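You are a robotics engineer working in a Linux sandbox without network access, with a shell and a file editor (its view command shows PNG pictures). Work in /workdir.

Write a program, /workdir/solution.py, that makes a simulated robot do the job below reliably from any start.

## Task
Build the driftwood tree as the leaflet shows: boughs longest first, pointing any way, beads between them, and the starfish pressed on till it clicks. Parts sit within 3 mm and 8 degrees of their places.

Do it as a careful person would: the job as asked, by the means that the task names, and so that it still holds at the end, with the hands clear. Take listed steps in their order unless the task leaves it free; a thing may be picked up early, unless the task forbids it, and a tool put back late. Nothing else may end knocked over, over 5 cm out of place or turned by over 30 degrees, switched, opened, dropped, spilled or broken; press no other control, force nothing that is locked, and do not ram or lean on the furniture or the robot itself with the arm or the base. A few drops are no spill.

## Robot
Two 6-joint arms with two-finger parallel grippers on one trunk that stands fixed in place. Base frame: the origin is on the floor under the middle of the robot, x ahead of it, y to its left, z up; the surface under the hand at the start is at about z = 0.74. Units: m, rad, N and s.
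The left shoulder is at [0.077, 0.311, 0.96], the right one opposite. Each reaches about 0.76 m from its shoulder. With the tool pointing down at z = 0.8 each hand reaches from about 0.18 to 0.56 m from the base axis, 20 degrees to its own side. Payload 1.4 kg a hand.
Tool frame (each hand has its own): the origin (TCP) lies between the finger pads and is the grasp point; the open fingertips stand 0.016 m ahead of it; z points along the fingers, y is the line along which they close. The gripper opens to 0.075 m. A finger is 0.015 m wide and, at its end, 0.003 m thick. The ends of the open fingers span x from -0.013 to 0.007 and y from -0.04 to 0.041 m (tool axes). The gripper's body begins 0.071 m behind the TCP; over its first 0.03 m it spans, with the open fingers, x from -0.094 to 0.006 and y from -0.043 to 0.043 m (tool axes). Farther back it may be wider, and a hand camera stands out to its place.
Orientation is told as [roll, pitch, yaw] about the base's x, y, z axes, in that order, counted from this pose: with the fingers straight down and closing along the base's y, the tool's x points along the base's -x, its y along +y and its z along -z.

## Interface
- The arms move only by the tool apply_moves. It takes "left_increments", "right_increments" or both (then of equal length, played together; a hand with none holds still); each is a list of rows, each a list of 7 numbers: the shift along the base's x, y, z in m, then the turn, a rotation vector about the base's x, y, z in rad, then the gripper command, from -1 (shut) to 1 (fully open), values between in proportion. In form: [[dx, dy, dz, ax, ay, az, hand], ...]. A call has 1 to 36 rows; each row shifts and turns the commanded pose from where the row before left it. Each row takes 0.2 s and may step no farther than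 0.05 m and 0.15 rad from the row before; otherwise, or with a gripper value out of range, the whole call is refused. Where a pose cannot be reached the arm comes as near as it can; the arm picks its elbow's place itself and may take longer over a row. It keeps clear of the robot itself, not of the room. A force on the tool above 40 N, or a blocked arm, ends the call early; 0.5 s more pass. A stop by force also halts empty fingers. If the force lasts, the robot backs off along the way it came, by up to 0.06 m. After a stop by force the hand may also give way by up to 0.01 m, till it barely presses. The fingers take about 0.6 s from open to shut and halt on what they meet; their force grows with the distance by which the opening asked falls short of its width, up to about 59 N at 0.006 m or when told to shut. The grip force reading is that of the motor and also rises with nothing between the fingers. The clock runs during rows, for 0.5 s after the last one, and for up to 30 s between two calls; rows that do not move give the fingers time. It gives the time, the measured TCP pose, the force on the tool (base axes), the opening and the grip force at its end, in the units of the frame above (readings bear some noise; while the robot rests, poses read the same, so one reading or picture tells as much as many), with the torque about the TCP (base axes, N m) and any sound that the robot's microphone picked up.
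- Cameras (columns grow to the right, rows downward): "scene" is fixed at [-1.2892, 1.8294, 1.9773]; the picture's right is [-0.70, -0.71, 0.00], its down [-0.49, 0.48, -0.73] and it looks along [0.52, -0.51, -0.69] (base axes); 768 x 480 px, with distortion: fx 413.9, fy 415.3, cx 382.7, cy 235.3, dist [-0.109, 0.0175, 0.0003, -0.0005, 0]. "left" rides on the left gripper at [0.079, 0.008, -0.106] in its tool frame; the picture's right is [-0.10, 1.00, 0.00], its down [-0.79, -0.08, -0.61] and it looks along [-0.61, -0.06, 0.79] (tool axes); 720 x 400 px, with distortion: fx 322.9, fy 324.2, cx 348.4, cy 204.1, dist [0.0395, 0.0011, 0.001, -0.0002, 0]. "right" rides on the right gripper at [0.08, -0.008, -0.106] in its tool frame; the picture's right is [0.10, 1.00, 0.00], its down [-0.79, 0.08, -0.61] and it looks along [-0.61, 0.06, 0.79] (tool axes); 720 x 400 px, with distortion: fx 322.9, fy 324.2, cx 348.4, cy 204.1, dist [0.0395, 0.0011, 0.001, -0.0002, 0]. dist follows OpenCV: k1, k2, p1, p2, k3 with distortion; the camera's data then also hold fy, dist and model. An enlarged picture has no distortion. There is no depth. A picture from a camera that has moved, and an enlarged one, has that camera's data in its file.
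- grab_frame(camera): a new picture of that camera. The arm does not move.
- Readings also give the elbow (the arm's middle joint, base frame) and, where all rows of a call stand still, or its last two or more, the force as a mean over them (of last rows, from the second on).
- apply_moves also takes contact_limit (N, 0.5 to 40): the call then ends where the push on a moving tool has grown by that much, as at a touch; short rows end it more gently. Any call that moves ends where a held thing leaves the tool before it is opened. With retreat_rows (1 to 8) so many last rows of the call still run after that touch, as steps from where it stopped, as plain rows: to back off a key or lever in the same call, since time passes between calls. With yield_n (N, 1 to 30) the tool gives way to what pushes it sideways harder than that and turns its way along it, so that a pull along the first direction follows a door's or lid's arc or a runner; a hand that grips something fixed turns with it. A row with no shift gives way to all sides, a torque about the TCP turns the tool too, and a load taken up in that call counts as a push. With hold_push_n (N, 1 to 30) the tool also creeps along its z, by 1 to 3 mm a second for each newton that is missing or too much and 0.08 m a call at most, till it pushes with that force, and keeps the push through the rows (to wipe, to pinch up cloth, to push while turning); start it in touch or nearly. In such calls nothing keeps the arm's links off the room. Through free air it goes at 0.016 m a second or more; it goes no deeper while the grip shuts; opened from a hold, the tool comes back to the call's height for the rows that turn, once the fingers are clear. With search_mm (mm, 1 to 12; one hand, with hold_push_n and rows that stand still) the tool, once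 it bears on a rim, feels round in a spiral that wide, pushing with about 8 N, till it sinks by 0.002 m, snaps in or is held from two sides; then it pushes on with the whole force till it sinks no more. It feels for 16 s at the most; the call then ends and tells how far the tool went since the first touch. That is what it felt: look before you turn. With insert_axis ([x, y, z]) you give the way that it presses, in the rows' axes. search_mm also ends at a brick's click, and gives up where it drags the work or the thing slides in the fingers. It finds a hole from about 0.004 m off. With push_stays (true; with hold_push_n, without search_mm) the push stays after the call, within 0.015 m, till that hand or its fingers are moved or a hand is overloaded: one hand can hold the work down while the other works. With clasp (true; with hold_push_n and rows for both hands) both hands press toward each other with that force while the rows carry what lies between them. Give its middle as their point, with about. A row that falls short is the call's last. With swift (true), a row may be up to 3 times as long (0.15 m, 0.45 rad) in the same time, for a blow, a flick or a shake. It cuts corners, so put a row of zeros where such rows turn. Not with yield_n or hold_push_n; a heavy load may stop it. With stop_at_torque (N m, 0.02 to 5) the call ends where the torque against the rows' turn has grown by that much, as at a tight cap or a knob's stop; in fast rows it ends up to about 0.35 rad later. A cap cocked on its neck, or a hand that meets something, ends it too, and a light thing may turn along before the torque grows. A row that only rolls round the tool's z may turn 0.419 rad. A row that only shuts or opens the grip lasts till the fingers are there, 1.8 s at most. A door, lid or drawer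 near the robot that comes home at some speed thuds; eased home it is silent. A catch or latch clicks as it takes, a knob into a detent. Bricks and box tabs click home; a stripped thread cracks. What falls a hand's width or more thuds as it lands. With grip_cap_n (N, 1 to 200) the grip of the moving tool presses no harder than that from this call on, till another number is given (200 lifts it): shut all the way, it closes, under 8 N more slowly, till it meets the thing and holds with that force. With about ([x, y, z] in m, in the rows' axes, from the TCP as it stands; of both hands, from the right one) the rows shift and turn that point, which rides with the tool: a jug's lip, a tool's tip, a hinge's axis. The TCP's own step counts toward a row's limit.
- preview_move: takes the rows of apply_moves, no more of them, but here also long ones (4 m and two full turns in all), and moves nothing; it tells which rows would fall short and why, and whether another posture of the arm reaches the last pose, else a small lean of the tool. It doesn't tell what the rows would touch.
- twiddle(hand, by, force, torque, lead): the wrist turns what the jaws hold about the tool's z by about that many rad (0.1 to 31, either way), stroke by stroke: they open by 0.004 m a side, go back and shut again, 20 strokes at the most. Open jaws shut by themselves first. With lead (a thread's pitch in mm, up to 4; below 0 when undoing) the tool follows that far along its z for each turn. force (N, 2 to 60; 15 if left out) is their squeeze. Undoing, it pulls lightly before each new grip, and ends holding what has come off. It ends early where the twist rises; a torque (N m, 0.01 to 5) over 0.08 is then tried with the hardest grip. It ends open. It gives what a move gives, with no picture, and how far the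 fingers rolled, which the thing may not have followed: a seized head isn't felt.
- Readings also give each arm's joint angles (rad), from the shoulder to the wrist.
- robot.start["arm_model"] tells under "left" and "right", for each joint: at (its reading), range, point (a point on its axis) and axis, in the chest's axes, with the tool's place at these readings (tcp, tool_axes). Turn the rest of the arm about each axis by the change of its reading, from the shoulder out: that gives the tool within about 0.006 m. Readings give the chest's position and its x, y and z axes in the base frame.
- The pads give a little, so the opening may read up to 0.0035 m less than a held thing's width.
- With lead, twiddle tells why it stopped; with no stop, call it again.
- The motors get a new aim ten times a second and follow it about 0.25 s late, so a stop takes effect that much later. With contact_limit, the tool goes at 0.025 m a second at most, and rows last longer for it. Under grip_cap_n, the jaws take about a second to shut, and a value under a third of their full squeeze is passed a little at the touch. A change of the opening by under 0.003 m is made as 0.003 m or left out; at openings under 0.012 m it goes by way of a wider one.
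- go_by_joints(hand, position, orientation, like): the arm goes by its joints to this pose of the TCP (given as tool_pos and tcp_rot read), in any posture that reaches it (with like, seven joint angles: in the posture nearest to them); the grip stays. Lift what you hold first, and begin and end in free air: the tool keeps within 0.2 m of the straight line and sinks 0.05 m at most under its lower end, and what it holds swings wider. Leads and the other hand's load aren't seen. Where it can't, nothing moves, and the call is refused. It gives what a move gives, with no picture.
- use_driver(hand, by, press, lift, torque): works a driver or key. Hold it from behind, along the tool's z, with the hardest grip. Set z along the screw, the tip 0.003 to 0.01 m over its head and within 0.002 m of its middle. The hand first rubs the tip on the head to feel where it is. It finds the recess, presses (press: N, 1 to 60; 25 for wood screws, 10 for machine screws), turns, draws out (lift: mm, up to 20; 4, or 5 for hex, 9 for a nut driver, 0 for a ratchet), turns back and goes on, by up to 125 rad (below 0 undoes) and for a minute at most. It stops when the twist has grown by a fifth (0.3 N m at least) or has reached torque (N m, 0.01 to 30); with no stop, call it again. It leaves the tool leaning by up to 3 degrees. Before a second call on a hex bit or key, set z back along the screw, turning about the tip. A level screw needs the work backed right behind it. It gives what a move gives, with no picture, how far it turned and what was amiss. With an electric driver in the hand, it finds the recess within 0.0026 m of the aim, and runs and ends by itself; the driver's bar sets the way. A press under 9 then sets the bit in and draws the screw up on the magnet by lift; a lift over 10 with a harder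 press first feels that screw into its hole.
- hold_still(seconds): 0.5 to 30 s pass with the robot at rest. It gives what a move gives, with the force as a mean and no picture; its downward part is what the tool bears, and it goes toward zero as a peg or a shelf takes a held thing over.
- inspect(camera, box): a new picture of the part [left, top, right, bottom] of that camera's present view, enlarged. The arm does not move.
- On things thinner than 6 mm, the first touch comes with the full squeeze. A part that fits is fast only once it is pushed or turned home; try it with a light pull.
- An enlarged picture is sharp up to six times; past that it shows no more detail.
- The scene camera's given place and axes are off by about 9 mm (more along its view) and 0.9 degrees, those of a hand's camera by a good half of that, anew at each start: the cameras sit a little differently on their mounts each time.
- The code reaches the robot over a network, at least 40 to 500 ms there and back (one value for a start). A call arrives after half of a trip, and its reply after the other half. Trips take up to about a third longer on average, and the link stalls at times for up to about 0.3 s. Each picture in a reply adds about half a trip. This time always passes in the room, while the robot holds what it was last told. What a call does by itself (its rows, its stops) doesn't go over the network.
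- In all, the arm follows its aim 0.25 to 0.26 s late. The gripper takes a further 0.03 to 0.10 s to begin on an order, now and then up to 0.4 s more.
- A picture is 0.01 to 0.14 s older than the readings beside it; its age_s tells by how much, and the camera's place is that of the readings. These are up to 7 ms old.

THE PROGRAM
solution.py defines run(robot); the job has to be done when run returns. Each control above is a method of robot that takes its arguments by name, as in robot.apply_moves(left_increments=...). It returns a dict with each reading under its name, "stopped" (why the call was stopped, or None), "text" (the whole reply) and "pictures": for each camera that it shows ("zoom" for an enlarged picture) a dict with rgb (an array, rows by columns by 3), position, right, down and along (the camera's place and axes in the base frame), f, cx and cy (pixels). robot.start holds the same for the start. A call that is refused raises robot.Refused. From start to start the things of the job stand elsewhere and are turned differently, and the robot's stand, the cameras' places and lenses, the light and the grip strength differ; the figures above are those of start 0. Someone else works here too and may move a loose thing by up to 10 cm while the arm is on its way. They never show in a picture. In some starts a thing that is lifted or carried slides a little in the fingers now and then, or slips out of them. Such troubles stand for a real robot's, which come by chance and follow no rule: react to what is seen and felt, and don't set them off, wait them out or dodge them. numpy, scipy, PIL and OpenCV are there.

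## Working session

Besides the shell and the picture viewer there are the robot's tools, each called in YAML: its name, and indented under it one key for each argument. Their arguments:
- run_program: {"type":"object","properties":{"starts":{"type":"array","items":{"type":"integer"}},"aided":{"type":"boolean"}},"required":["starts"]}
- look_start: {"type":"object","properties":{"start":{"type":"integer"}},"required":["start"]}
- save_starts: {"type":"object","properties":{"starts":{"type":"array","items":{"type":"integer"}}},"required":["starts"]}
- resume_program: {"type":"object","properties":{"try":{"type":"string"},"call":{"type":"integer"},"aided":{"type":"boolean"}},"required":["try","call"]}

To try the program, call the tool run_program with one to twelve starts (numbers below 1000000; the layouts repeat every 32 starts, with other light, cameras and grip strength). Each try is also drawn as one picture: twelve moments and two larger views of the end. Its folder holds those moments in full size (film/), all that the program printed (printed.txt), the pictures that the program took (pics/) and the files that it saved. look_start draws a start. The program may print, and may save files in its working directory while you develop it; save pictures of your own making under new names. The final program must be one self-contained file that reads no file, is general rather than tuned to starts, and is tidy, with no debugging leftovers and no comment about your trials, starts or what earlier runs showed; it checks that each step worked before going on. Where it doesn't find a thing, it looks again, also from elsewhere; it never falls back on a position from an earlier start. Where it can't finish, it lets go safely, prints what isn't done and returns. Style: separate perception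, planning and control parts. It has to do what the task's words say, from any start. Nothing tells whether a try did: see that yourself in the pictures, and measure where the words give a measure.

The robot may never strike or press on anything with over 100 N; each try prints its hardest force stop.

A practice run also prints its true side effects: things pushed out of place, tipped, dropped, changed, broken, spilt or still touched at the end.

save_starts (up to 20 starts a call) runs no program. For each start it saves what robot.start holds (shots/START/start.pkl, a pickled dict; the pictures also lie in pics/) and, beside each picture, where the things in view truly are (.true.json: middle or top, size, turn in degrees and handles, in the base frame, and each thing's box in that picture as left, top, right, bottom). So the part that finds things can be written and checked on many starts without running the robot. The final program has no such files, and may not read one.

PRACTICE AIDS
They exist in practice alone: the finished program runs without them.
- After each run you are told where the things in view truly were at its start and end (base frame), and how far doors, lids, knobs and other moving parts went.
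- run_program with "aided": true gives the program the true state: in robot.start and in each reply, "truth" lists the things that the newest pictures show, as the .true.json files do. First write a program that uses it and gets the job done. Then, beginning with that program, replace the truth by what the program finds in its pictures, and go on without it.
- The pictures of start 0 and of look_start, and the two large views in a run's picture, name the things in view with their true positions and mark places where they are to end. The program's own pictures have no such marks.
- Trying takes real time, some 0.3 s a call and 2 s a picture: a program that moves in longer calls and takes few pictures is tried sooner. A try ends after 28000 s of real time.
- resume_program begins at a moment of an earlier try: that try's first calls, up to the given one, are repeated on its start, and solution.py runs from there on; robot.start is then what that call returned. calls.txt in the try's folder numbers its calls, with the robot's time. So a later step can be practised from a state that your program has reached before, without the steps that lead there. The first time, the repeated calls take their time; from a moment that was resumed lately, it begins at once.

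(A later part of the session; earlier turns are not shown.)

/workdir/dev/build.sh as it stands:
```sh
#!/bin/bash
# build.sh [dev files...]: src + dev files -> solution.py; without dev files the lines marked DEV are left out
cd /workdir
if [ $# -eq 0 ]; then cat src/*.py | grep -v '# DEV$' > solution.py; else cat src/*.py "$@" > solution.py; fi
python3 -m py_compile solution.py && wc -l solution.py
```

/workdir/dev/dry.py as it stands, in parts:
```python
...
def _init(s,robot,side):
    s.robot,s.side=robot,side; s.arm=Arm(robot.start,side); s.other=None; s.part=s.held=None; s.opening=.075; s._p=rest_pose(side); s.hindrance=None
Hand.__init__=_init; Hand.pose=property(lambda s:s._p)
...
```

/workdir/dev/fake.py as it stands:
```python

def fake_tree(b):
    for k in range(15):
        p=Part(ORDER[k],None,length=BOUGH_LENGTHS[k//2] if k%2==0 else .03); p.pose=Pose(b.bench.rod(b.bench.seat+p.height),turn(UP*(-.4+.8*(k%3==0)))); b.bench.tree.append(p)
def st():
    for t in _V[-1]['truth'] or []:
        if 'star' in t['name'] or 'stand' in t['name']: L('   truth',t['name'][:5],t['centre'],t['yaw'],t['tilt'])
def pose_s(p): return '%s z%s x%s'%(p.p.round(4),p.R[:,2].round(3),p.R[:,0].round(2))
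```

```bash
cd /workdir && cat src/d_bench.py src/f_moves.py
```

```text
# ======================================================================================
# Perception: what lies where
# ======================================================================================

def floor_under(star):
    """The height of what a starfish with this pose lies on; the higher one where it lies across a board's edge."""
    socket = star @ np.array([SOCKET_RADIUS * level(angle) + UP * (SOCKET_SHOULDER - 0.002) for angle in np.arange(12) * 30 * DEG])
    arms = star @ np.insert(star_outline(0)[0], 0, 0, 1)
    height = max(socket[:, 2].min(), arms[:, 2].min() - STAR_THICKNESS / 2)
    return TABLE_Z if height < TABLE_Z + 0.0035 else BOARD_Z if height < BOARD_Z + 0.005 else height


@dataclass(eq=False)
class Part:
    """A loose part. For a bead or a bough, its frame has its origin at the top of the hole, and x along the bough."""
    kind: str
    pose: Pose
    floor: float = BOARD_Z
    length: float = 0.03
    certain: bool = False  # whether it has been seen well enough to know what it lies on
    marks: list = field(default_factory=list)
    reaches: list = field(default_factory=list)
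    votes: collections.Counter = field(default_factory=collections.Counter)  # for its kind
    failures: list = field(default_factory=list)  # arms, and poses of their tools, with which it could not be moved

    @property
    def height(self):
        """From its origin down to where it bears on the part below it."""
        return -SOCKET_MOUTH if self.kind == "star" else height_of(self.kind)

    def is_shown_by(self, mark):
        return self.kind != "star" and mark.miss(self.pose.p) < (0.018 if mark.kind == self.kind else 0.008)

    def add(self, mark):
        self.marks = self.marks[-11:] + [mark]
        self.votes.update([mark.kind] if mark.kind else [])
        self.kind = self.votes.most_common(1)[0][0]
        self.locate()

    def find_floor(self):
        """Tells from where its marks cross what the part lies on, if they cross at a good angle."""
        slopes = np.array([ray[:2] / ray[2] for mark in self.marks for ray in [mark.view.rays(mark.pixel)]]).reshape(-1, 2)
        self.certain = any(mark.kind == self.kind for mark in self.marks) and np.linalg.norm(slopes[:, None] - slopes, axis=2).max() > 0.8
        if self.certain:
            self.floor = crossing(self.marks)[2] - self.height
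            self.floor = TABLE_Z if self.floor < (TABLE_Z + BOARD_Z) / 2 else BOARD_Z if self.floor < BOARD_Z + 0.0045 else self.floor
            self.locate()

    def locate(self):
        """Sets the part where its marks meet the height of its top."""
        place = crossing(self.marks, self.floor + self.height)
        heading = bearing(self.pose.R[:, 0])
        if self.kind == "bough":
            heading += wrap(bough_heading([mark.view for mark in self.marks], place) - heading, np.pi)
        self.pose = Pose(place, turn(UP * heading))

    def refit(self, view):
        """Tells whether a close view shows the starfish where it was, and then refines its pose."""
        seen, score = StarFit([view]).settle(self.pose)
        miss = np.linalg.norm(np.cross(unit(seen.p - view.camera.p), self.pose.p - view.camera.p))
        L('  refit %.2f miss %.1f' % (score, miss * 1e3))  # DEV
        if score < STAR_SHOWN or miss > 0.005:
            return False
        self.pose = self.pose.shifted(view.on_plane(view.project(seen @ STAR_GRIP), self.pose @ STAR_GRIP) - self.pose @ STAR_GRIP)
        return True

    def balls(self):
        if self.kind == "star":
            arms = [row_of_balls(np.zeros(3), 0.03 * np.array([0, np.sin(angle), np.cos(angle)]), 0.006, 0.01)
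                    for angle in np.arange(5) * 72 * DEG]
            return np.vstack(arms + [[0, 0, (SOCKET_MOUTH + SOCKET_SHOULDER) / 2, 0.014]])
        half = self.length / 2 - 0.012 if self.kind == "bough" else 0.0
        return row_of_balls([-half, 0, -self.height / 2], [half, 0, -self.height / 2], 0.013, 0.015)

    def blocks(self):
        if self.kind == "star":
            return [block(place, place, ball[3], 0, place[2] + ball[3] - 0.002) for ball in self.balls() for place in [self.pose @ ball[:3]]]
        half, radius = (self.length / 2 - 0.014, 0.016) if self.kind == "bough" else (0.0, BEAD_RADIUS)
        return [block(self.pose @ [-half, 0, 0], self.pose @ [half, 0, 0], radius, self.pose.p[2] - self.height, self.pose.p[2])]


class Bench:
    """The stand, the parts on its rod, and the loose parts."""

    def __init__(self):
        self.tip = None  # of the rod
        self.tip_certain = False
        self.tree = []
        self.parts = []
        self.vacated = []  # where boughs have lain, and their headings

    def rod(self, height):
        return np.array([*self.tip[:2], height])

    def put_stand(self, place):
        self.tip = np.array([*place[:2], ROD_TOP])
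        for part in self.tree:
            part.pose = Pose(self.rod(part.pose.p[2]), part.pose.R)

    @property
    def seat(self):
        """The height on which the next part comes to rest."""
        return STONE_Z + sum(part.height for part in self.tree)

    @property
    def bare_shaft(self):
        """How much of the rod under its cone can be counted on to show."""
        return np.clip(ROD_TOP - self.seat - 0.02, 0.006, 0.022)

    @property
    def next_kind(self):
        return ORDER[len(self.tree)]

    def blocks(self, without=(), rod_margin=0.0):
        leaflet = self.tip[0] + 0.3
        fixed = [*shrunk(TRUNK, 0.008),
                 block(self.tip, self.tip, 2.0, 0, TABLE_Z - 0.003),
                 block(self.tip, self.tip, STONE_RADIUS, 0, STONE_Z),
                 block(self.tip, self.tip, ROD_RADIUS + rod_margin, 0, self.tip[2] + rod_margin),
                 block([leaflet, -1], [leaflet, 1], 0.1, 0, 0.95)]
        return fixed + [each for part in self.parts + self.tree if part not in without for each in part.blocks()]

    def _misleading(self, mark):
        """Whether this mark lies on the stand or on the starfish."""
        places = [np.linspace(self.rod(STONE_Z - 0.005), self.rod(self.seat + 0.005), 40)]
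        places += [part.pose @ part.balls()[:, :3] for part in self.parts if part.kind == "star"]
        return mark.miss(np.vstack(places)).min() < 0.012

    def note(self, view, marks):
        """Takes in what a view shows, and gives the parts that it shows."""
        shown = []
        for mark in sorted(marks, key=lambda mark: mark.kind is None):
            known = [part for part in self.parts if part not in shown and part.is_shown_by(mark)]
            part = min(known, key=lambda each: mark.miss(each.pose.p), default=None)
            if part is None and mark.kind and not self._misleading(mark):
                part = Part(mark.kind, Pose(mark.place(), np.eye(3)))
                self.parts.append(part)
            if part is not None:
                part.add(mark)
                shown.append(part)
        beads = [part.pose.p for part in self.parts if part.kind in BEAD_COLOURS]
        for part in shown:
            if part.kind == "bough" and view.grain(part.pose.p) < 0.002:
                part.reaches += bough_reaches(view, part.pose.p, bearing(part.pose.R[:, 0]), beads)
        return shown

    def sort_boughs(self):
        """Gives each bough the length, of those that are still wanted, that suits its measured reaches."""
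        boughs = [part for part in self.parts if part.kind == "bough" and part.reaches]
        lengths = np.array(BOUGH_LENGTHS[sum(part.kind == "bough" for part in self.tree):])
        misfits = np.array([(np.minimum(abs(2 * np.array(part.reaches)[:, None] - lengths), 0.018) - 0.012).sum(0)
                            for part in boughs]).reshape(len(boughs), len(lengths))
        for part in boughs:
            part.length = 2 * np.median(part.reaches)
        pairs = {lengths[j]: boughs[i] for i, j in zip(*optimize.linear_sum_assignment(np.minimum(misfits, 0))) if misfits[i, j] < 0}
        for length, part in pairs.items():
            part.length = length
        return pairs

    def wanted(self):
        """The loose parts that will do as the next one."""
        if self.next_kind == "bough":
            return [part for length, part in self.sort_boughs().items() if length == BOUGH_LENGTHS[len(self.tree) // 2]]
        return [part for part in self.parts if part.kind == self.next_kind]


# ======================================================================================
# Planning: grasps, and ways down the rod
# ======================================================================================

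APPROACH = 0.06  # how far above its grasp a hand takes its last look
FLOOR_GAP = 0.0018
HOVER = 0.011  # the gap between a part and the rod's tip while they are lined up
ENTRY = 0.018  # how far a part goes down from the tip to be safely on the rod
STAR_SEAT = 0.015  # how deep the rod goes into the socket before it is pressed
STRADDLE = 0.026  # the opening with which the fingers pass on both sides of the starfish's top arm


@dataclass
class Plan:
    part: Part
    arm: Arm
    grasp: Pose  # the tool's pose in the part's frame
    goal: Pose  # the part's pose on the rod or, if it has to be laid down first, on the table
    on_rod: bool


def approach_opening(part):
    return 0.056 if part.kind == "star" else 0.044


def star_grasp(part, pitch, sense=1, notch=0):
    """The fingers stand in the two side notches, or so many notches on; with sense 1 the socket is on the camera's side."""
    spin = turn([notch * 72 * DEG, 0, 0])
    axes = spin @ turn([0, pitch * sense, 0]) @ np.array([[0, 0, -1], [0, -sense, 0], [-sense, 0, 0.0]])
    if notch:  # one of these notches lies so low that the fingers have to close level
        axes = axes @ turn([np.arcsin(part.pose.R[2] @ axes[:, 1]), 0, 0])
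    grasp = Pose.placing(np.array([-0.002, 0, FINGERTIP[2] - 0.009]), spin @ STAR_GRIP, axes)
    tips = (part.pose @ grasp) @ np.array([[x, y, FINGERTIP[2]] for x in (-0.006, 0.006) for y in (-0.028, 0.028)])
    return grasp.shifted(-axes[:, 2] * max(part.floor + FLOOR_GAP / 3 - tips[:, 2].min(), 0))


def edge_grasp(part, heading, offset, pitch, roll=0.0):
    """The fingertips stand on both sides of a bead or a bough, `offset` short of its hole."""
    height = FLOOR_GAP + abs(np.sin(roll)) * (approach_opening(part) - 0.008) / 2
    return Pose.placing(FINGERTIP, -level(heading) * offset + UP * (height - part.height), tool_axes(heading, pitch, roll))


def square_grasps(part, arm):
    """The tool's poses in the part's frame with which it can be put on the rod, each with a cost."""
    if part.kind == "star":
        return [(abs(pitch + 4) / 15, star_grasp(part, pitch * DEG)) for pitch in (0, -8, -16, 8, 16, 24)]
    if part.kind == "bough":
        ways = [(offset / 0.025, heading, offset) for heading in (0, np.pi)
                for offset in (0.004, 0.02, 0.032, 0.043, 0.054, 0.064) if offset < part.length / 2 - 0.017]
    else:
        ahead = bearing(part.pose.p - arm.shoulder) - bearing(part.pose.R[:, 0])
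        ways = [(abs(swing) / 30, ahead + swing * DEG, 0.001) for swing in range(-75, 76, 15)]
    return [(cost + abs(pitch - 37) / 8, edge_grasp(part, heading, offset, pitch * DEG))
            for cost, heading, offset in ways for pitch in (37, 41, 32, 26, 18, 8)]


def firm_grasps(part, arm):
    """Those, and the starfish taken the other way round, which only serves to lay it down elsewhere."""
    more = [(3 + abs(pitch) / 15, star_grasp(part, pitch * DEG, -1)) for pitch in (0, -12, 12, -24, 24) if part.kind == "star"]
    return square_grasps(part, arm) + more


def all_grasps(part, arm):
    """Those, and slanting ones for parts that cannot be taken in any other way."""
    if part.kind == "star":
        more = [(8 + abs(pitch) / 15, star_grasp(part, pitch * DEG, sense, notch))
                for pitch in (0, -12, 12, -24, 24) for sense in (1, -1) for notch in (2, -2)]
    else:
        more = [(8, edge_grasp(part, heading, 0.004, pitch * DEG, roll * DEG))
                for pitch in (32, 18) for heading in (0, np.pi) for roll in (12, -12) if part.kind == "bough"]
    return firm_grasps(part, arm) + more


def is_free(shape, pose, blocks, margin=0.006):
    return (shape.arm.slack(pose) > 3 * DEG and clearance(shape.at(pose, shape.body), blocks) > margin
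            and clearance(shape.at(pose, shape.fingers), blocks) > -0.0005 and shape.clears_trunk(pose))


def facing(tool):
    """The heading along which a hand looks."""
    return bearing(np.cross(tool.R[:, 1], UP))


def before_grasp(tool):
    return tool.shifted(UP * APPROACH - level(facing(tool)) * 0.015)


def can_reach(arm, part, pose, grasp, blocks):
    """Whether the hand can come down on this grasp of a part that lies at `pose`, and has not failed there twice."""
    shape, tool = Shape(arm, approach_opening(part) + 0.002), pose @ grasp
    failures = sum(by is arm and tool.is_near(failed, 0.012, 12 * DEG) for by, failed in part.failures)
    return failures < 2 and all(is_free(shape, each, blocks) for each in (tool, before_grasp(tool), tool.shifted(UP * 0.025)))


def free_fall(arm, part, grasp, goal, bench, blocks):
    """How far above its seat a part has to be let go, because the gripper's body comes down on the rod."""
    shape = Shape(arm, 2 * BEAD_RADIUS + 0.012)
    start = bench.tip[2] + 2 * HOVER + part.height - goal.p[2]
    lowest = np.inf
    for rise in np.linspace(start, 0, int(start / 0.006) + 2):
        if not is_free(shape, (goal @ grasp).shifted(UP * rise), blocks, 0.008):
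            break
        lowest = rise
    return lowest


def righted(arm, axes, held, mouth, bench):
    """Tool axes near these with which a part that is `held` so goes on the rod as upright as the arm can manage."""
    lean = np.cross(axes @ held.R[:, 2], UP)
    for share in (1.0, 0.7, 0.4) if np.linalg.norm(lean) > 3.5 * DEG else ():
        tool = Pose.placing(mouth, bench.tip, turn(lean * share) @ axes)
        if all(is_free(Shape(arm, 0.04), tool.shifted(UP * rise), bench.blocks(), 0.004) for rise in (HOVER, -ENTRY)):
            return tool.R
    return axes


def grasp_options(arms, part, bench, grasps):
    """The arms and grasps that might take a part, the easiest first."""
    options = []
    for arm in arms:
        stretch = sum(np.linalg.norm((place - arm.shoulder)[:2]) for place in (part.pose.p, bench.tip))
        if np.linalg.norm((part.pose.p - arm.shoulder)[:2]) < 0.76:
            options += [(stretch / 0.1 + cost, arm, grasp) for cost, grasp in grasps(part, arm)]
    return [option[1:] for option in sorted(options, key=lambda option: option[0])]


def takers(arms, part, bench, blocks, grasps=all_grasps):
    return ((arm, grasp) for arm, grasp in grasp_options(arms, part, bench, grasps) if can_reach(arm, part, part.pose, grasp, blocks))


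def seats(arm, part, grasp, bench):
    """The part's poses on the rod, the easiest first."""
    height = bench.tip[2] - STAR_SEAT if part.kind == "star" else bench.seat + 0.003
    ahead = bearing(bench.tip - arm.shoulder) - facing(grasp)
    return [Pose(bench.rod(height + part.height), turn(UP * (ahead + swing * DEG))) for swing in (0, -12, 12, -24, 24, -36, 36)]


def can_watch(arms, arm, tool, bench):
    """Whether the other hand can look from enough sides at what this one holds over the rod."""
    blocks = bench.blocks(rod_margin=0.02) + Shape(arm, 0.03).blocks(tool, 0.05)
    return len(watch_posts(arms[1 - arms.index(arm)], bench.tip, blocks)) >= 6


def plan_mounting(arms, part, bench, blocks):
    """A plan by which one hand takes the part as it lies and leaves it on the rod."""
    fall = max(bench.tip[2] - 0.08 - bench.seat, 0) if part.kind in BEAD_COLOURS else 0.0
    leans = (0.0, 4 * DEG) if part.kind == "star" else (0.0,)  # the starfish may have to be righted
    for arm, grasp in takers(arms, part, bench, blocks, square_grasps):
        for goal in seats(arm, part, grasp, bench):
            hover = Pose(bench.tip + UP * (HOVER + part.height), goal.R) @ grasp
            is_clear = all(free_fall(arm, part, grasp, Pose(goal.p, goal.R @ turn([0, lean, 0])), bench, blocks) <= fall for lean in leans)
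            if is_clear and can_watch(arms, arm, hover, bench):
                return Plan(part, arm, grasp, goal, True)
    return None


def resting_places(part, bench, blocks):
    """The part as it would lie at free places on the bare table before the stand, or where another part has lain."""
    turns = [0.0] if part.kind in BEAD_COLOURS else np.array([0, -1, 1, -2, 2, -3, 3, -4, 4, -5, 5, 6]) * 30 * DEG
    spots = [(np.array([bench.tip[0] - back, bench.tip[1] + aside, TABLE_Z]), heading, True)
             for heading in turns for back in (0.155, 0.19) for aside in (-0.07, -0.14, 0.0, 0.07, -0.21, 0.14)]
    spots += [(place, heading + flip, False) for place, heading in bench.vacated for flip in (0, np.pi) if part.kind != "star"]
    for place, heading, bare in spots:
        pose = lying_star(place + UP * 0.008, heading, 14 * DEG) if part.kind == "star" else Pose(place + UP * part.height, turn(UP * heading))
        laid = Part(part.kind, pose, place[2], part.length)
        balls = laid.balls()
        balls = np.column_stack([(pose @ balls[:, :3])[:, :2], np.full(len(balls), BOARD_Z + 0.03), balls[:, 3]])
        back, aside = (bench.tip - balls[:, :3])[:, :2].T
        on_table = np.all((back < 0.235) & ((back > 0.125) | (abs(aside) < 0.08)))
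        if (on_table or not bare) and clearance(balls, [each + [0, 0, 0, 0, 0, 0, 0.03 * (each[6] > TABLE_Z)] for each in blocks]) > 0.018:
            yield laid


def plan_relay(arms, part, bench, blocks, planned=(), grasps=all_grasps):
    """A plan by which a hand lays the part down so that it can then be taken to the rod, also past the `planned` blocks."""
    places = list(resting_places(part, bench, blocks))

    @functools.cache
    def serves(laid):
        """Even if the part does not come to lie quite as planned."""
        poses = (Pose(laid.pose.p + [0.005 * sense, 0, 0], turn(UP * 8 * DEG * sense) @ laid.pose.R) for sense in (1, -1))
        return all(plan_mounting(arms, replace(laid, pose=pose), bench, blocks + list(planned)) for pose in poses)

    for arm, grasp in itertools.islice(takers(arms, part, bench, blocks, grasps), 24):
        for laid in places:
            swing = bearing(laid.pose.R[:, 1]) - bearing(part.pose.R[:, 1])
            goal = Pose(np.append(laid.pose.p[:2], part.pose.p[2] - part.floor + laid.floor), turn(UP * swing) @ part.pose.R)
            if can_reach(arm, part, goal.shifted(UP * 0.002), grasp, blocks) and serves(laid):
                return Plan(part, arm, grasp, goal, False)
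    return None


def plan_star_rescue(arms, bench, plan):
    """A plan that takes the starfish aside if the given one, for a bough, would make it harder to take."""
    bough = replace(plan.part, pose=plan.goal).blocks()
    for star, grasps in itertools.product([part for part in bench.parts if part.kind == "star"], (firm_grasps, all_grasps)):
        if any(takers(arms, star, bench, bench.blocks(without=bench.parts) + list(shrunk(bough, -0.005)), grasps)):
            break
        rescue = plan_relay(arms, star, bench, bench.blocks([star]), shrunk(bough, -0.015), grasps)
        if rescue:
            return rescue
    return None


def plan_clearing(arms, part, bench):
    """A plan that takes aside another part, which keeps the hands from this one."""
    others = sorted((other for other in bench.parts if other is not part), key=lambda other: np.linalg.norm(other.pose.p - part.pose.p))
    for count, other in enumerate(others[:4], 1):
        if any(takers(arms, part, bench, bench.blocks([part, *others[:count]]))):
            return plan_relay(arms, other, bench, bench.blocks([other]))
    return None


def plan_next(arms, bench):
    """What to do next so as to get the next part on the rod; None if there is no way."""
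    wanted = bench.wanted()
    for planner, part in itertools.product((plan_mounting, plan_relay), wanted):
        plan = planner(arms, part, bench, bench.blocks([part]))
        if plan:
            return plan.on_rod and part.kind == "bough" and plan_star_rescue(arms, bench, plan) or plan
    return next(filter(None, (plan_clearing(arms, part, bench) for part in wanted)), None)


def plan_press(arms, star, blocks):
    """An arm, and the pose of its tool in which the fingers lie on the shoulders of the starfish on the rod."""
    for arm in sorted(arms, key=lambda arm: abs(wrap(bearing(star.pose.R[:, 0]) - bearing(star.pose.p - arm.shoulder), np.pi))):
        ahead = bearing(star.pose.p - arm.shoulder)
        heading = ahead + np.clip(wrap(bearing(star.pose.R[:, 0]) - ahead, np.pi), -36 * DEG, 36 * DEG)
        tool = Pose.placing(np.array([FINGERTIP[0], 0, -0.015]), star.pose.p + UP * STAR_SHOULDER, tool_axes(heading, 90 * DEG))
        if all(is_free(Shape(arm, STRADDLE), pose, blocks) for pose in (tool, before_press(tool))):
            return arm, tool
    raise Setback("no hand can reach the starfish to press it")


def before_press(tool):
    return tool.shifted(UP * 0.012 - tool.R[:, 2] * 0.07)
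```

```bash
cd /workdir && sed -i 's/s._p=rest_pose(side); s.hindrance=None/s._p=rest_pose(side); s.hindrance=None; s.reply={"stopped":None}/' dev/dry.py && cat dev/dry.sh && dev/build.sh dev/fake.py dev/log.py && time dev/dry.sh 0 20
```

```text
#!/bin/bash
# dry.sh from to
cd /workdir; export OMP_NUM_THREADS=1
python3 dev/dry.py "range($1,$2,2)" > /tmp/a.txt 2>&1 &  python3 dev/dry.py "range($1+1,$2,2)" > /tmp/b.txt 2>&1; wait; cat /tmp/a.txt /tmp/b.txt | sort -n | cut -c1-${W:-170}
2229 solution.py
0 OK 34 26s (relay star@15) lean0
1 OK 34 27s lean5
2 OK 34 25s (relay star@15) lean0
3 OK 34 30s (relay star@15) lean3
4 OK 34 26s lean0
5 OK 34 26s lean0
6 OK 34 25s lean3
7 OK 34 28s lean5
8 OK 36 27s lean0
9 OK 34 30s lean3
10 OK 34 29s (relay bough@8) lean0
11 OK 34 35s (relay star@15 ROT) lean5
12 OK 34 24s (relay star@15) lean0
13 OK 36 28s lean0
14 OK 34 31s lean0
15 OK 34 26s lean5
16 OK 34 28s (relay bough@8) (relay bough@14) noview:look_down:take lean0
17 OK 34 25s lean0 span15r:40
18 OK 34 22s lean0
19 OK 34 26s (relay star@6)*2 lean0
real	4m41.609s
user	9m2.911s
sys	0m0.134s
```

```bash
cd /workdir && cat src/e_plan.py; cat dev/log.py; cat dev/fake.py; cat dev/e18.py; cat dev/s.sh
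```

```text
# ======================================================================================
# Planning: what is in the way, and ways round it
# ======================================================================================

def gaps(balls, blocks):
    """For each block, its smallest gap to these balls (x, y, z, radius)."""
    blocks = np.asarray(blocks)
    start, span = blocks[:, :2], blocks[:, 2:4] - blocks[:, :2]
    offsets = balls[:, None, :2] - start
    share = np.clip((offsets * span).sum(2) / np.maximum((span * span).sum(1), 1e-9), 0, 1)
    sideways = np.linalg.norm(offsets - share[..., None] * span, axis=2) - blocks[:, 4]
    upright = np.maximum(blocks[:, 5] - balls[:, 2:3], balls[:, 2:3] - blocks[:, 6])
    outside = np.hypot(np.maximum(sideways, 0), np.maximum(upright, 0))
    return np.min(outside + np.minimum(np.maximum(sideways, upright), 0) - balls[:, 3:], 0)


def clearance(balls, blocks):
    return gaps(balls, blocks).min()


@functools.lru_cache(maxsize=None)
def finger_balls(opening):
    """Balls that fill the two fingers, in the tool's frame."""
    rows = []
    for depth in (0.002, 0.006, 0.012, 0.02, 0.03, 0.043, 0.058, 0.075):
        radius, z = 0.0015 + 0.16 * depth, FINGERTIP[2] - depth
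        for y in (opening / 2 + radius, -opening / 2 - radius):
            rows.append(row_of_balls([0.006 - radius, y, z], [-0.005 - 0.8 * depth + radius, y, z], radius, 0.002 + 1.5 * radius))
    return np.vstack(rows)


BODY_BALLS = np.vstack([row_of_balls([x, -0.05, -0.087], [x, 0.05, -0.087], 0.016, 0.014) for x in (-0.079, -0.056, -0.032, -0.009)]
                       + [row_of_balls([-0.09, -0.04, -0.075], [-0.09, 0.04, -0.075], 0.004, 0.007),
                          row_of_balls([-0.044, 0, -0.12], [-0.044, 0, -0.17], 0.042, 0.03),
                          row_of_balls([0.0, 0, -0.135], [0.06, 0, -0.135], 0.02, 0.02)])


class Shape:
    """An arm with its hand and what that holds, as balls."""

    def __init__(self, arm, opening=FULL_OPENING, load=()):
        self.arm = arm
        self.fingers = finger_balls(round(opening, 3))
        self.body = np.vstack([BODY_BALLS, [*(arm.mount @ np.array([0, 0, -0.01])), 0.024]])
        self.whole = np.vstack([self.fingers, self.body, *load])

    def at(self, pose, balls=None):
        balls = self.whole if balls is None else balls
        placed = np.column_stack([pose @ balls[:, :3], balls[:, 3]])
        joints = self.arm.joints_at(pose)
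        if joints is None or balls is self.fingers:
            return placed
        elbow, wrist = self.arm.chain(joints)[1][2:4]
        return np.vstack([placed, row_of_balls(elbow, wrist, 0.04, 0.04)])

    def clears_trunk(self, pose):
        """The robot judges that by its readings."""
        return clearance(self.at(self.arm.reading_at(pose), self.body), TRUNK) > 0.006

    def blocks(self, pose, margin=0.0):
        coarse = np.vstack([self.whole[self.whole[:, 3] > 0.008], self.fingers[:8]])
        return [block(ball, ball, ball[3] + margin, ball[2] - ball[3] - margin, ball[2] + ball[3] + margin)
                for ball in self.at(pose, coarse)]


def joint_way(arm, start, goal, step=0.02):
    """Poses from `start` to `goal` along a straight line in joint angles, which keeps within their limits."""
    first, last = arm.joints_at(start), arm.joints_at(goal)
    if first is None or last is None:
        return start.way_to(goal, step, 0.1)
    for count in itertools.count(len(start.way_to(goal, step, 3 * step))):
        way = [arm.chain(first + (last - first) * k)[0] for k in np.arange(count + 1) / count]
        if all(len(a.way_to(b, step * 1.1, step * 3.3)) == 1 for a, b in zip(way, way[1:])):
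            return way[1:-1] + [goal]


def rest_pose(side):
    sense = 1 if side == "left" else -1
    return Pose(np.array([0.27, sense * 0.38, 1.03]), tool_axes(sense * 5 * DEG, 18 * DEG))


def detours(arm, pose):
    """Poses that an arm might pass on its way from or to this one."""
    back = unit((arm.shoulder - pose.p) * [1, 1, 0])
    shifts = [(0.05, 0, 0), (0.02, 0.07, 0), (0.12, 0.02, 0), (0.08, 0.12, 0), (max(1.06 - pose.p[2], 0.03), 0.1, 0)]
    shifts += [(rise, retreat, aside) for rise, retreat in ((0.03, 0), (0.12, 0), (0.2, 0.05), (0.03, 0.16)) for aside in (0.07, -0.07)]
    places = [pose.p + UP * rise + back * retreat + np.cross(UP, back) * aside for rise, retreat, aside in shifts]
    return ([Pose(place, pose.R) for place in places]
            + [Pose(place, tool_axes(bearing(place - arm.shoulder), 50 * DEG)) for place in places[2:]])


def plan_route(shape, start, goal, blocks, margin=0.02):
    """Legs that lead from `start` to `goal` clear of the blocks; None if there are none."""
    arm = shape.arm
    margins = np.minimum(np.min([gaps(shape.at(pose), blocks) for pose in (start, goal)], 0) - 0.004, margin)

    def is_clear(pose):
        return np.all(gaps(shape.at(pose), blocks) > margins)

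    @functools.cache
    def leg(first, last):
        way = joint_way(arm, stops[first], stops[last])
        return way if all(map(is_clear, way[::3] + way)) else None

    stops = [start, goal]
    if leg(0, 1):
        return [leg(0, 1)]
    stops += [pose for pose in (rest_pose(arm.side), *detours(arm, start), *detours(arm, goal)) if arm.slack(pose) > 2 * DEG and is_clear(pose)]
    lengths = np.array([[np.linalg.norm(a.p - b.p) + 0.05 * np.linalg.norm(a.R - b.R) + 0.05 for b in stops] for a in stops])
    for _ in range(400):
        before, route = csgraph.dijkstra(lengths, indices=0, return_predecessors=True)[1], [1]
        while route[0] > 0:
            route.insert(0, before[route[0]])
        if route[0] < 0:
            break
        barred = next((pair for pair in zip(route, route[1:]) if not leg(*pair)), None)
        if barred is None:
            return [leg(*pair) for pair in zip(route, route[1:])]
        lengths[barred] = lengths[barred[::-1]] = np.inf
    return None


def watch_posts(arm, tip, blocks):
    """Poses within reach and clear of the blocks whose camera sees the rod's tip from below, from one side to the other."""
    shape, posts = Shape(arm), []
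    for heading in bearing(tip - arm.shoulder) + np.arange(-7, 8) * 10 * DEG:
        poses = (arm.aimed(tip, heading, -elevation * DEG, distance, below * DEG)
                 for elevation, distance, below in ((22, 0.24, 16), (22, 0.28, 0), (22, 0.33, 0), (19, 0.3, -12)))
        posts += itertools.islice((pose for pose in poses if arm.slack(pose) > 4 * DEG and clearance(shape.at(pose), blocks) > 0.025), 1)
    return posts


def viewpoint(arm, target, heading, elevation, distance, blocks):
    """A pose within reach and clear of the blocks whose camera sees `target` as nearly as may be this way."""
    shape = Shape(arm)
    changes = itertools.product((0, -1, 1, -2, 2, -3, 3, -4, 4), (0, -1, 1, -2, 2, -3, -4, -5), (0, 1, 2, 3, 4))
    for swing, rise, back in sorted(changes, key=lambda change: np.linalg.norm(change)):
        steepness = abs(elevation) + rise * 6 * DEG
        pose = arm.aimed(target, heading + swing * 9 * DEG, np.copysign(steepness, elevation), distance + back * 0.03)
        if (steepness > 15 * DEG and arm.slack(pose) > 4 * DEG and clearance(shape.at(pose), blocks) > 0.025
                and shape.clears_trunk(pose) and clearance(row_of_balls(pose @ arm.mount.p, target, 0.01, 0.02), TRUNK) > 0):
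            return pose
    return None


# ---- development tail ----
import pickle, sys, time, traceback
np.set_printoptions(linewidth=220, suppress=True, precision=4)
_V = []; _LOG = open('log.txt', 'w'); _N = [0]; _T0 = time.process_time()
def L(*a): print('[%d]' % _N[0], *a, file=_LOG, flush=True)
def _who(k=2):
    f = sys._getframe(k); o = []
    while f and len(o) < 5:
        if f.f_code.co_name not in ('<listcomp>', '<genexpr>', '<lambda>'): o.append(f.f_code.co_name)
        f = f.f_back
    return o
class _Rec:
    def __init__(s, r): s.r = r; s.start = r.start; s.Refused = r.Refused; s.last = None
    def __getattr__(s, n):
        def f(**kw):
            r = getattr(s.r, n)(**kw); _N[0] += 1; s.last = r
            if n == 'apply_moves':
                k = 'left' if 'left_increments' in kw else 'right'; rows = np.array(kw[k + '_increments'])
                odd = [l[:170] for l in r['text'].split('\n') if not l.startswith(('stops so far', 'clock', 'left_', 'right_', 'chest', 'left joints', 'right joints', 'truth')) and l.strip()]
                L(' mv', k[0], len(rows), '/'.join(w for w in _who() if w not in ('play', 'follow', 'move'))[:40], 'd', (rows[:, :3].sum(0) * 1e3).round(1), 'p', r[k + '_tool_pos'], 'F', r[k + '_contact_force'], 'w', r[k + '_gripper_width'], r[k + '_gripper_force'], *odd)
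            return r
        return f
_look = Hand.look
def _lk(self, points=None):
    v = _look(self, points); r = self.robot.last; v.n = len(_V)
    _V.append(dict(side=self.side, who=_who(), call=_N[0], pic={a: b for a, b in r['pictures']['zoom'].items() if a != 'rgb'}, joints=v.joints, opening=v.opening, errors=self.arm.errors.copy(), arm=self.arm, truth=r.get('truth'), points=points))
    L(' pic', v.n, self.side[0], '/'.join(_who()[:3]))
    return v
Hand.look = _lk
import types
_m = types.ModuleType('sol'); sys.modules['sol'] = _m
for _k, _v in list(globals().items()):
    if isinstance(_v, type) and _v.__module__ == Pose.__module__ and _v is not Pose: _v.__module__ = 'sol'; setattr(_m, _k, _v)
Pose.__module__ = 'sol'; _m.Pose = Pose
class _P(pickle.Pickler):
    def persistent_id(s, o): return 'robot' if isinstance(o, _Rec) else None
def save(b):
    m = b.mishaps; b.mishaps = None
    with open('state_%d.pkl' % _N[0], 'wb') as f: _P(f).dump(b)
    b.mishaps = m
    L('saved', _N[0])
def load(robot, path):
    u = pickle.Unpickler(open(path, 'rb')); u.persistent_load = lambda k: robot
    _N[0] = int(path.rsplit('_', 1)[1][:-4]); b = u.load(); robot.last = robot.start
    b.mishaps = (Setback, robot.Refused, np.linalg.LinAlgError)
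    for h in b.crew.hands: h._note(robot.start)
    return b
def inventory(b):
    L('tip', b.bench.tip)
    for p in b.bench.parts: L('  ', p.kind, p.pose.p, '%.0f' % (bearing(p.pose.R[:, 0]) / DEG), 'floor %.4f' % p.floor, len(p.marks), '%.3f' % p.length, (np.array(p.reaches) * 2e3).round())
_run = globals().get('run')
def run(robot):
    rec = _Rec(robot); extra = {}
    try: (globals().get('dev_run') or _run)(rec)
    except Exception: L(traceback.format_exc()); print(traceback.format_exc()[-700:])
    st = dict(robot.start); st['pictures'] = {k: {a: (b if a != 'rgb' else np.zeros(b.shape[:2] + (0,))) for a, b in v.items()} for k, v in st.get('pictures', {}).items()}
    pickle.dump(dict(start=st, views=_V), open('log.pkl', 'wb')); L('cpu', time.process_time() - _T0)
def tr():
    T = _V[-1]['truth'] or []
    L('   truth', *[(t['name'].split()[-1], t['centre'], t['yaw'], t['tilt']) for t in T if t['centre'][2] > 0.765 and (t['centre'][2] >= max(u['centre'][2] for u in T if 'stand' not in u['name']) or 'stand' in t['name'] and t['tilt'])])

def fake_tree(b):
    for k in range(15):
        p=Part(ORDER[k],None,length=BOUGH_LENGTHS[k//2] if k%2==0 else .03); p.pose=Pose(b.bench.rod(b.bench.seat+p.height),turn(UP*(-.4+.8*(k%3==0)))); b.bench.tree.append(p)
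def st():
    for t in _V[-1]['truth'] or []:
        if 'star' in t['name'] or 'stand' in t['name']: L('   truth',t['name'][:5],t['centre'],t['yaw'],t['tilt'])
def pose_s(p): return '%s z%s x%s'%(p.p.round(4),p.R[:,2].round(3),p.R[:,0].round(2))

def dev_run(robot):
    b=load(robot,'/workdir/runs/023_start0/state_66.pkl'); fake_tree(b); b.surveyed=True; b.clicked=False; b.bench.tip_certain=True
    b.build(); b.clear_away(); L('clicked',b.clicked); b.crew.hands[0].look(); st()
#!/bin/bash
# s.sh RUN [from call] [to call]: the log without moves and pictures, but with stops and sounds
awk -v a=${2:-0} -v b=${3:-99999} '{n=substr($1,2)+0; if ($1 !~ /^\[/ || (n>=a && n<=b)) print}' /workdir/runs/$1/log.txt | grep -v " pic " | awk '!/ mv / || /stopped|heard|left the/' | cut -c1-${W:-210}
```

```bash
cd /workdir && dev/build.sh dev/fake.py dev/log.py && cp solution.py dev/sol_037.py
```

```text
2229 solution.py
```

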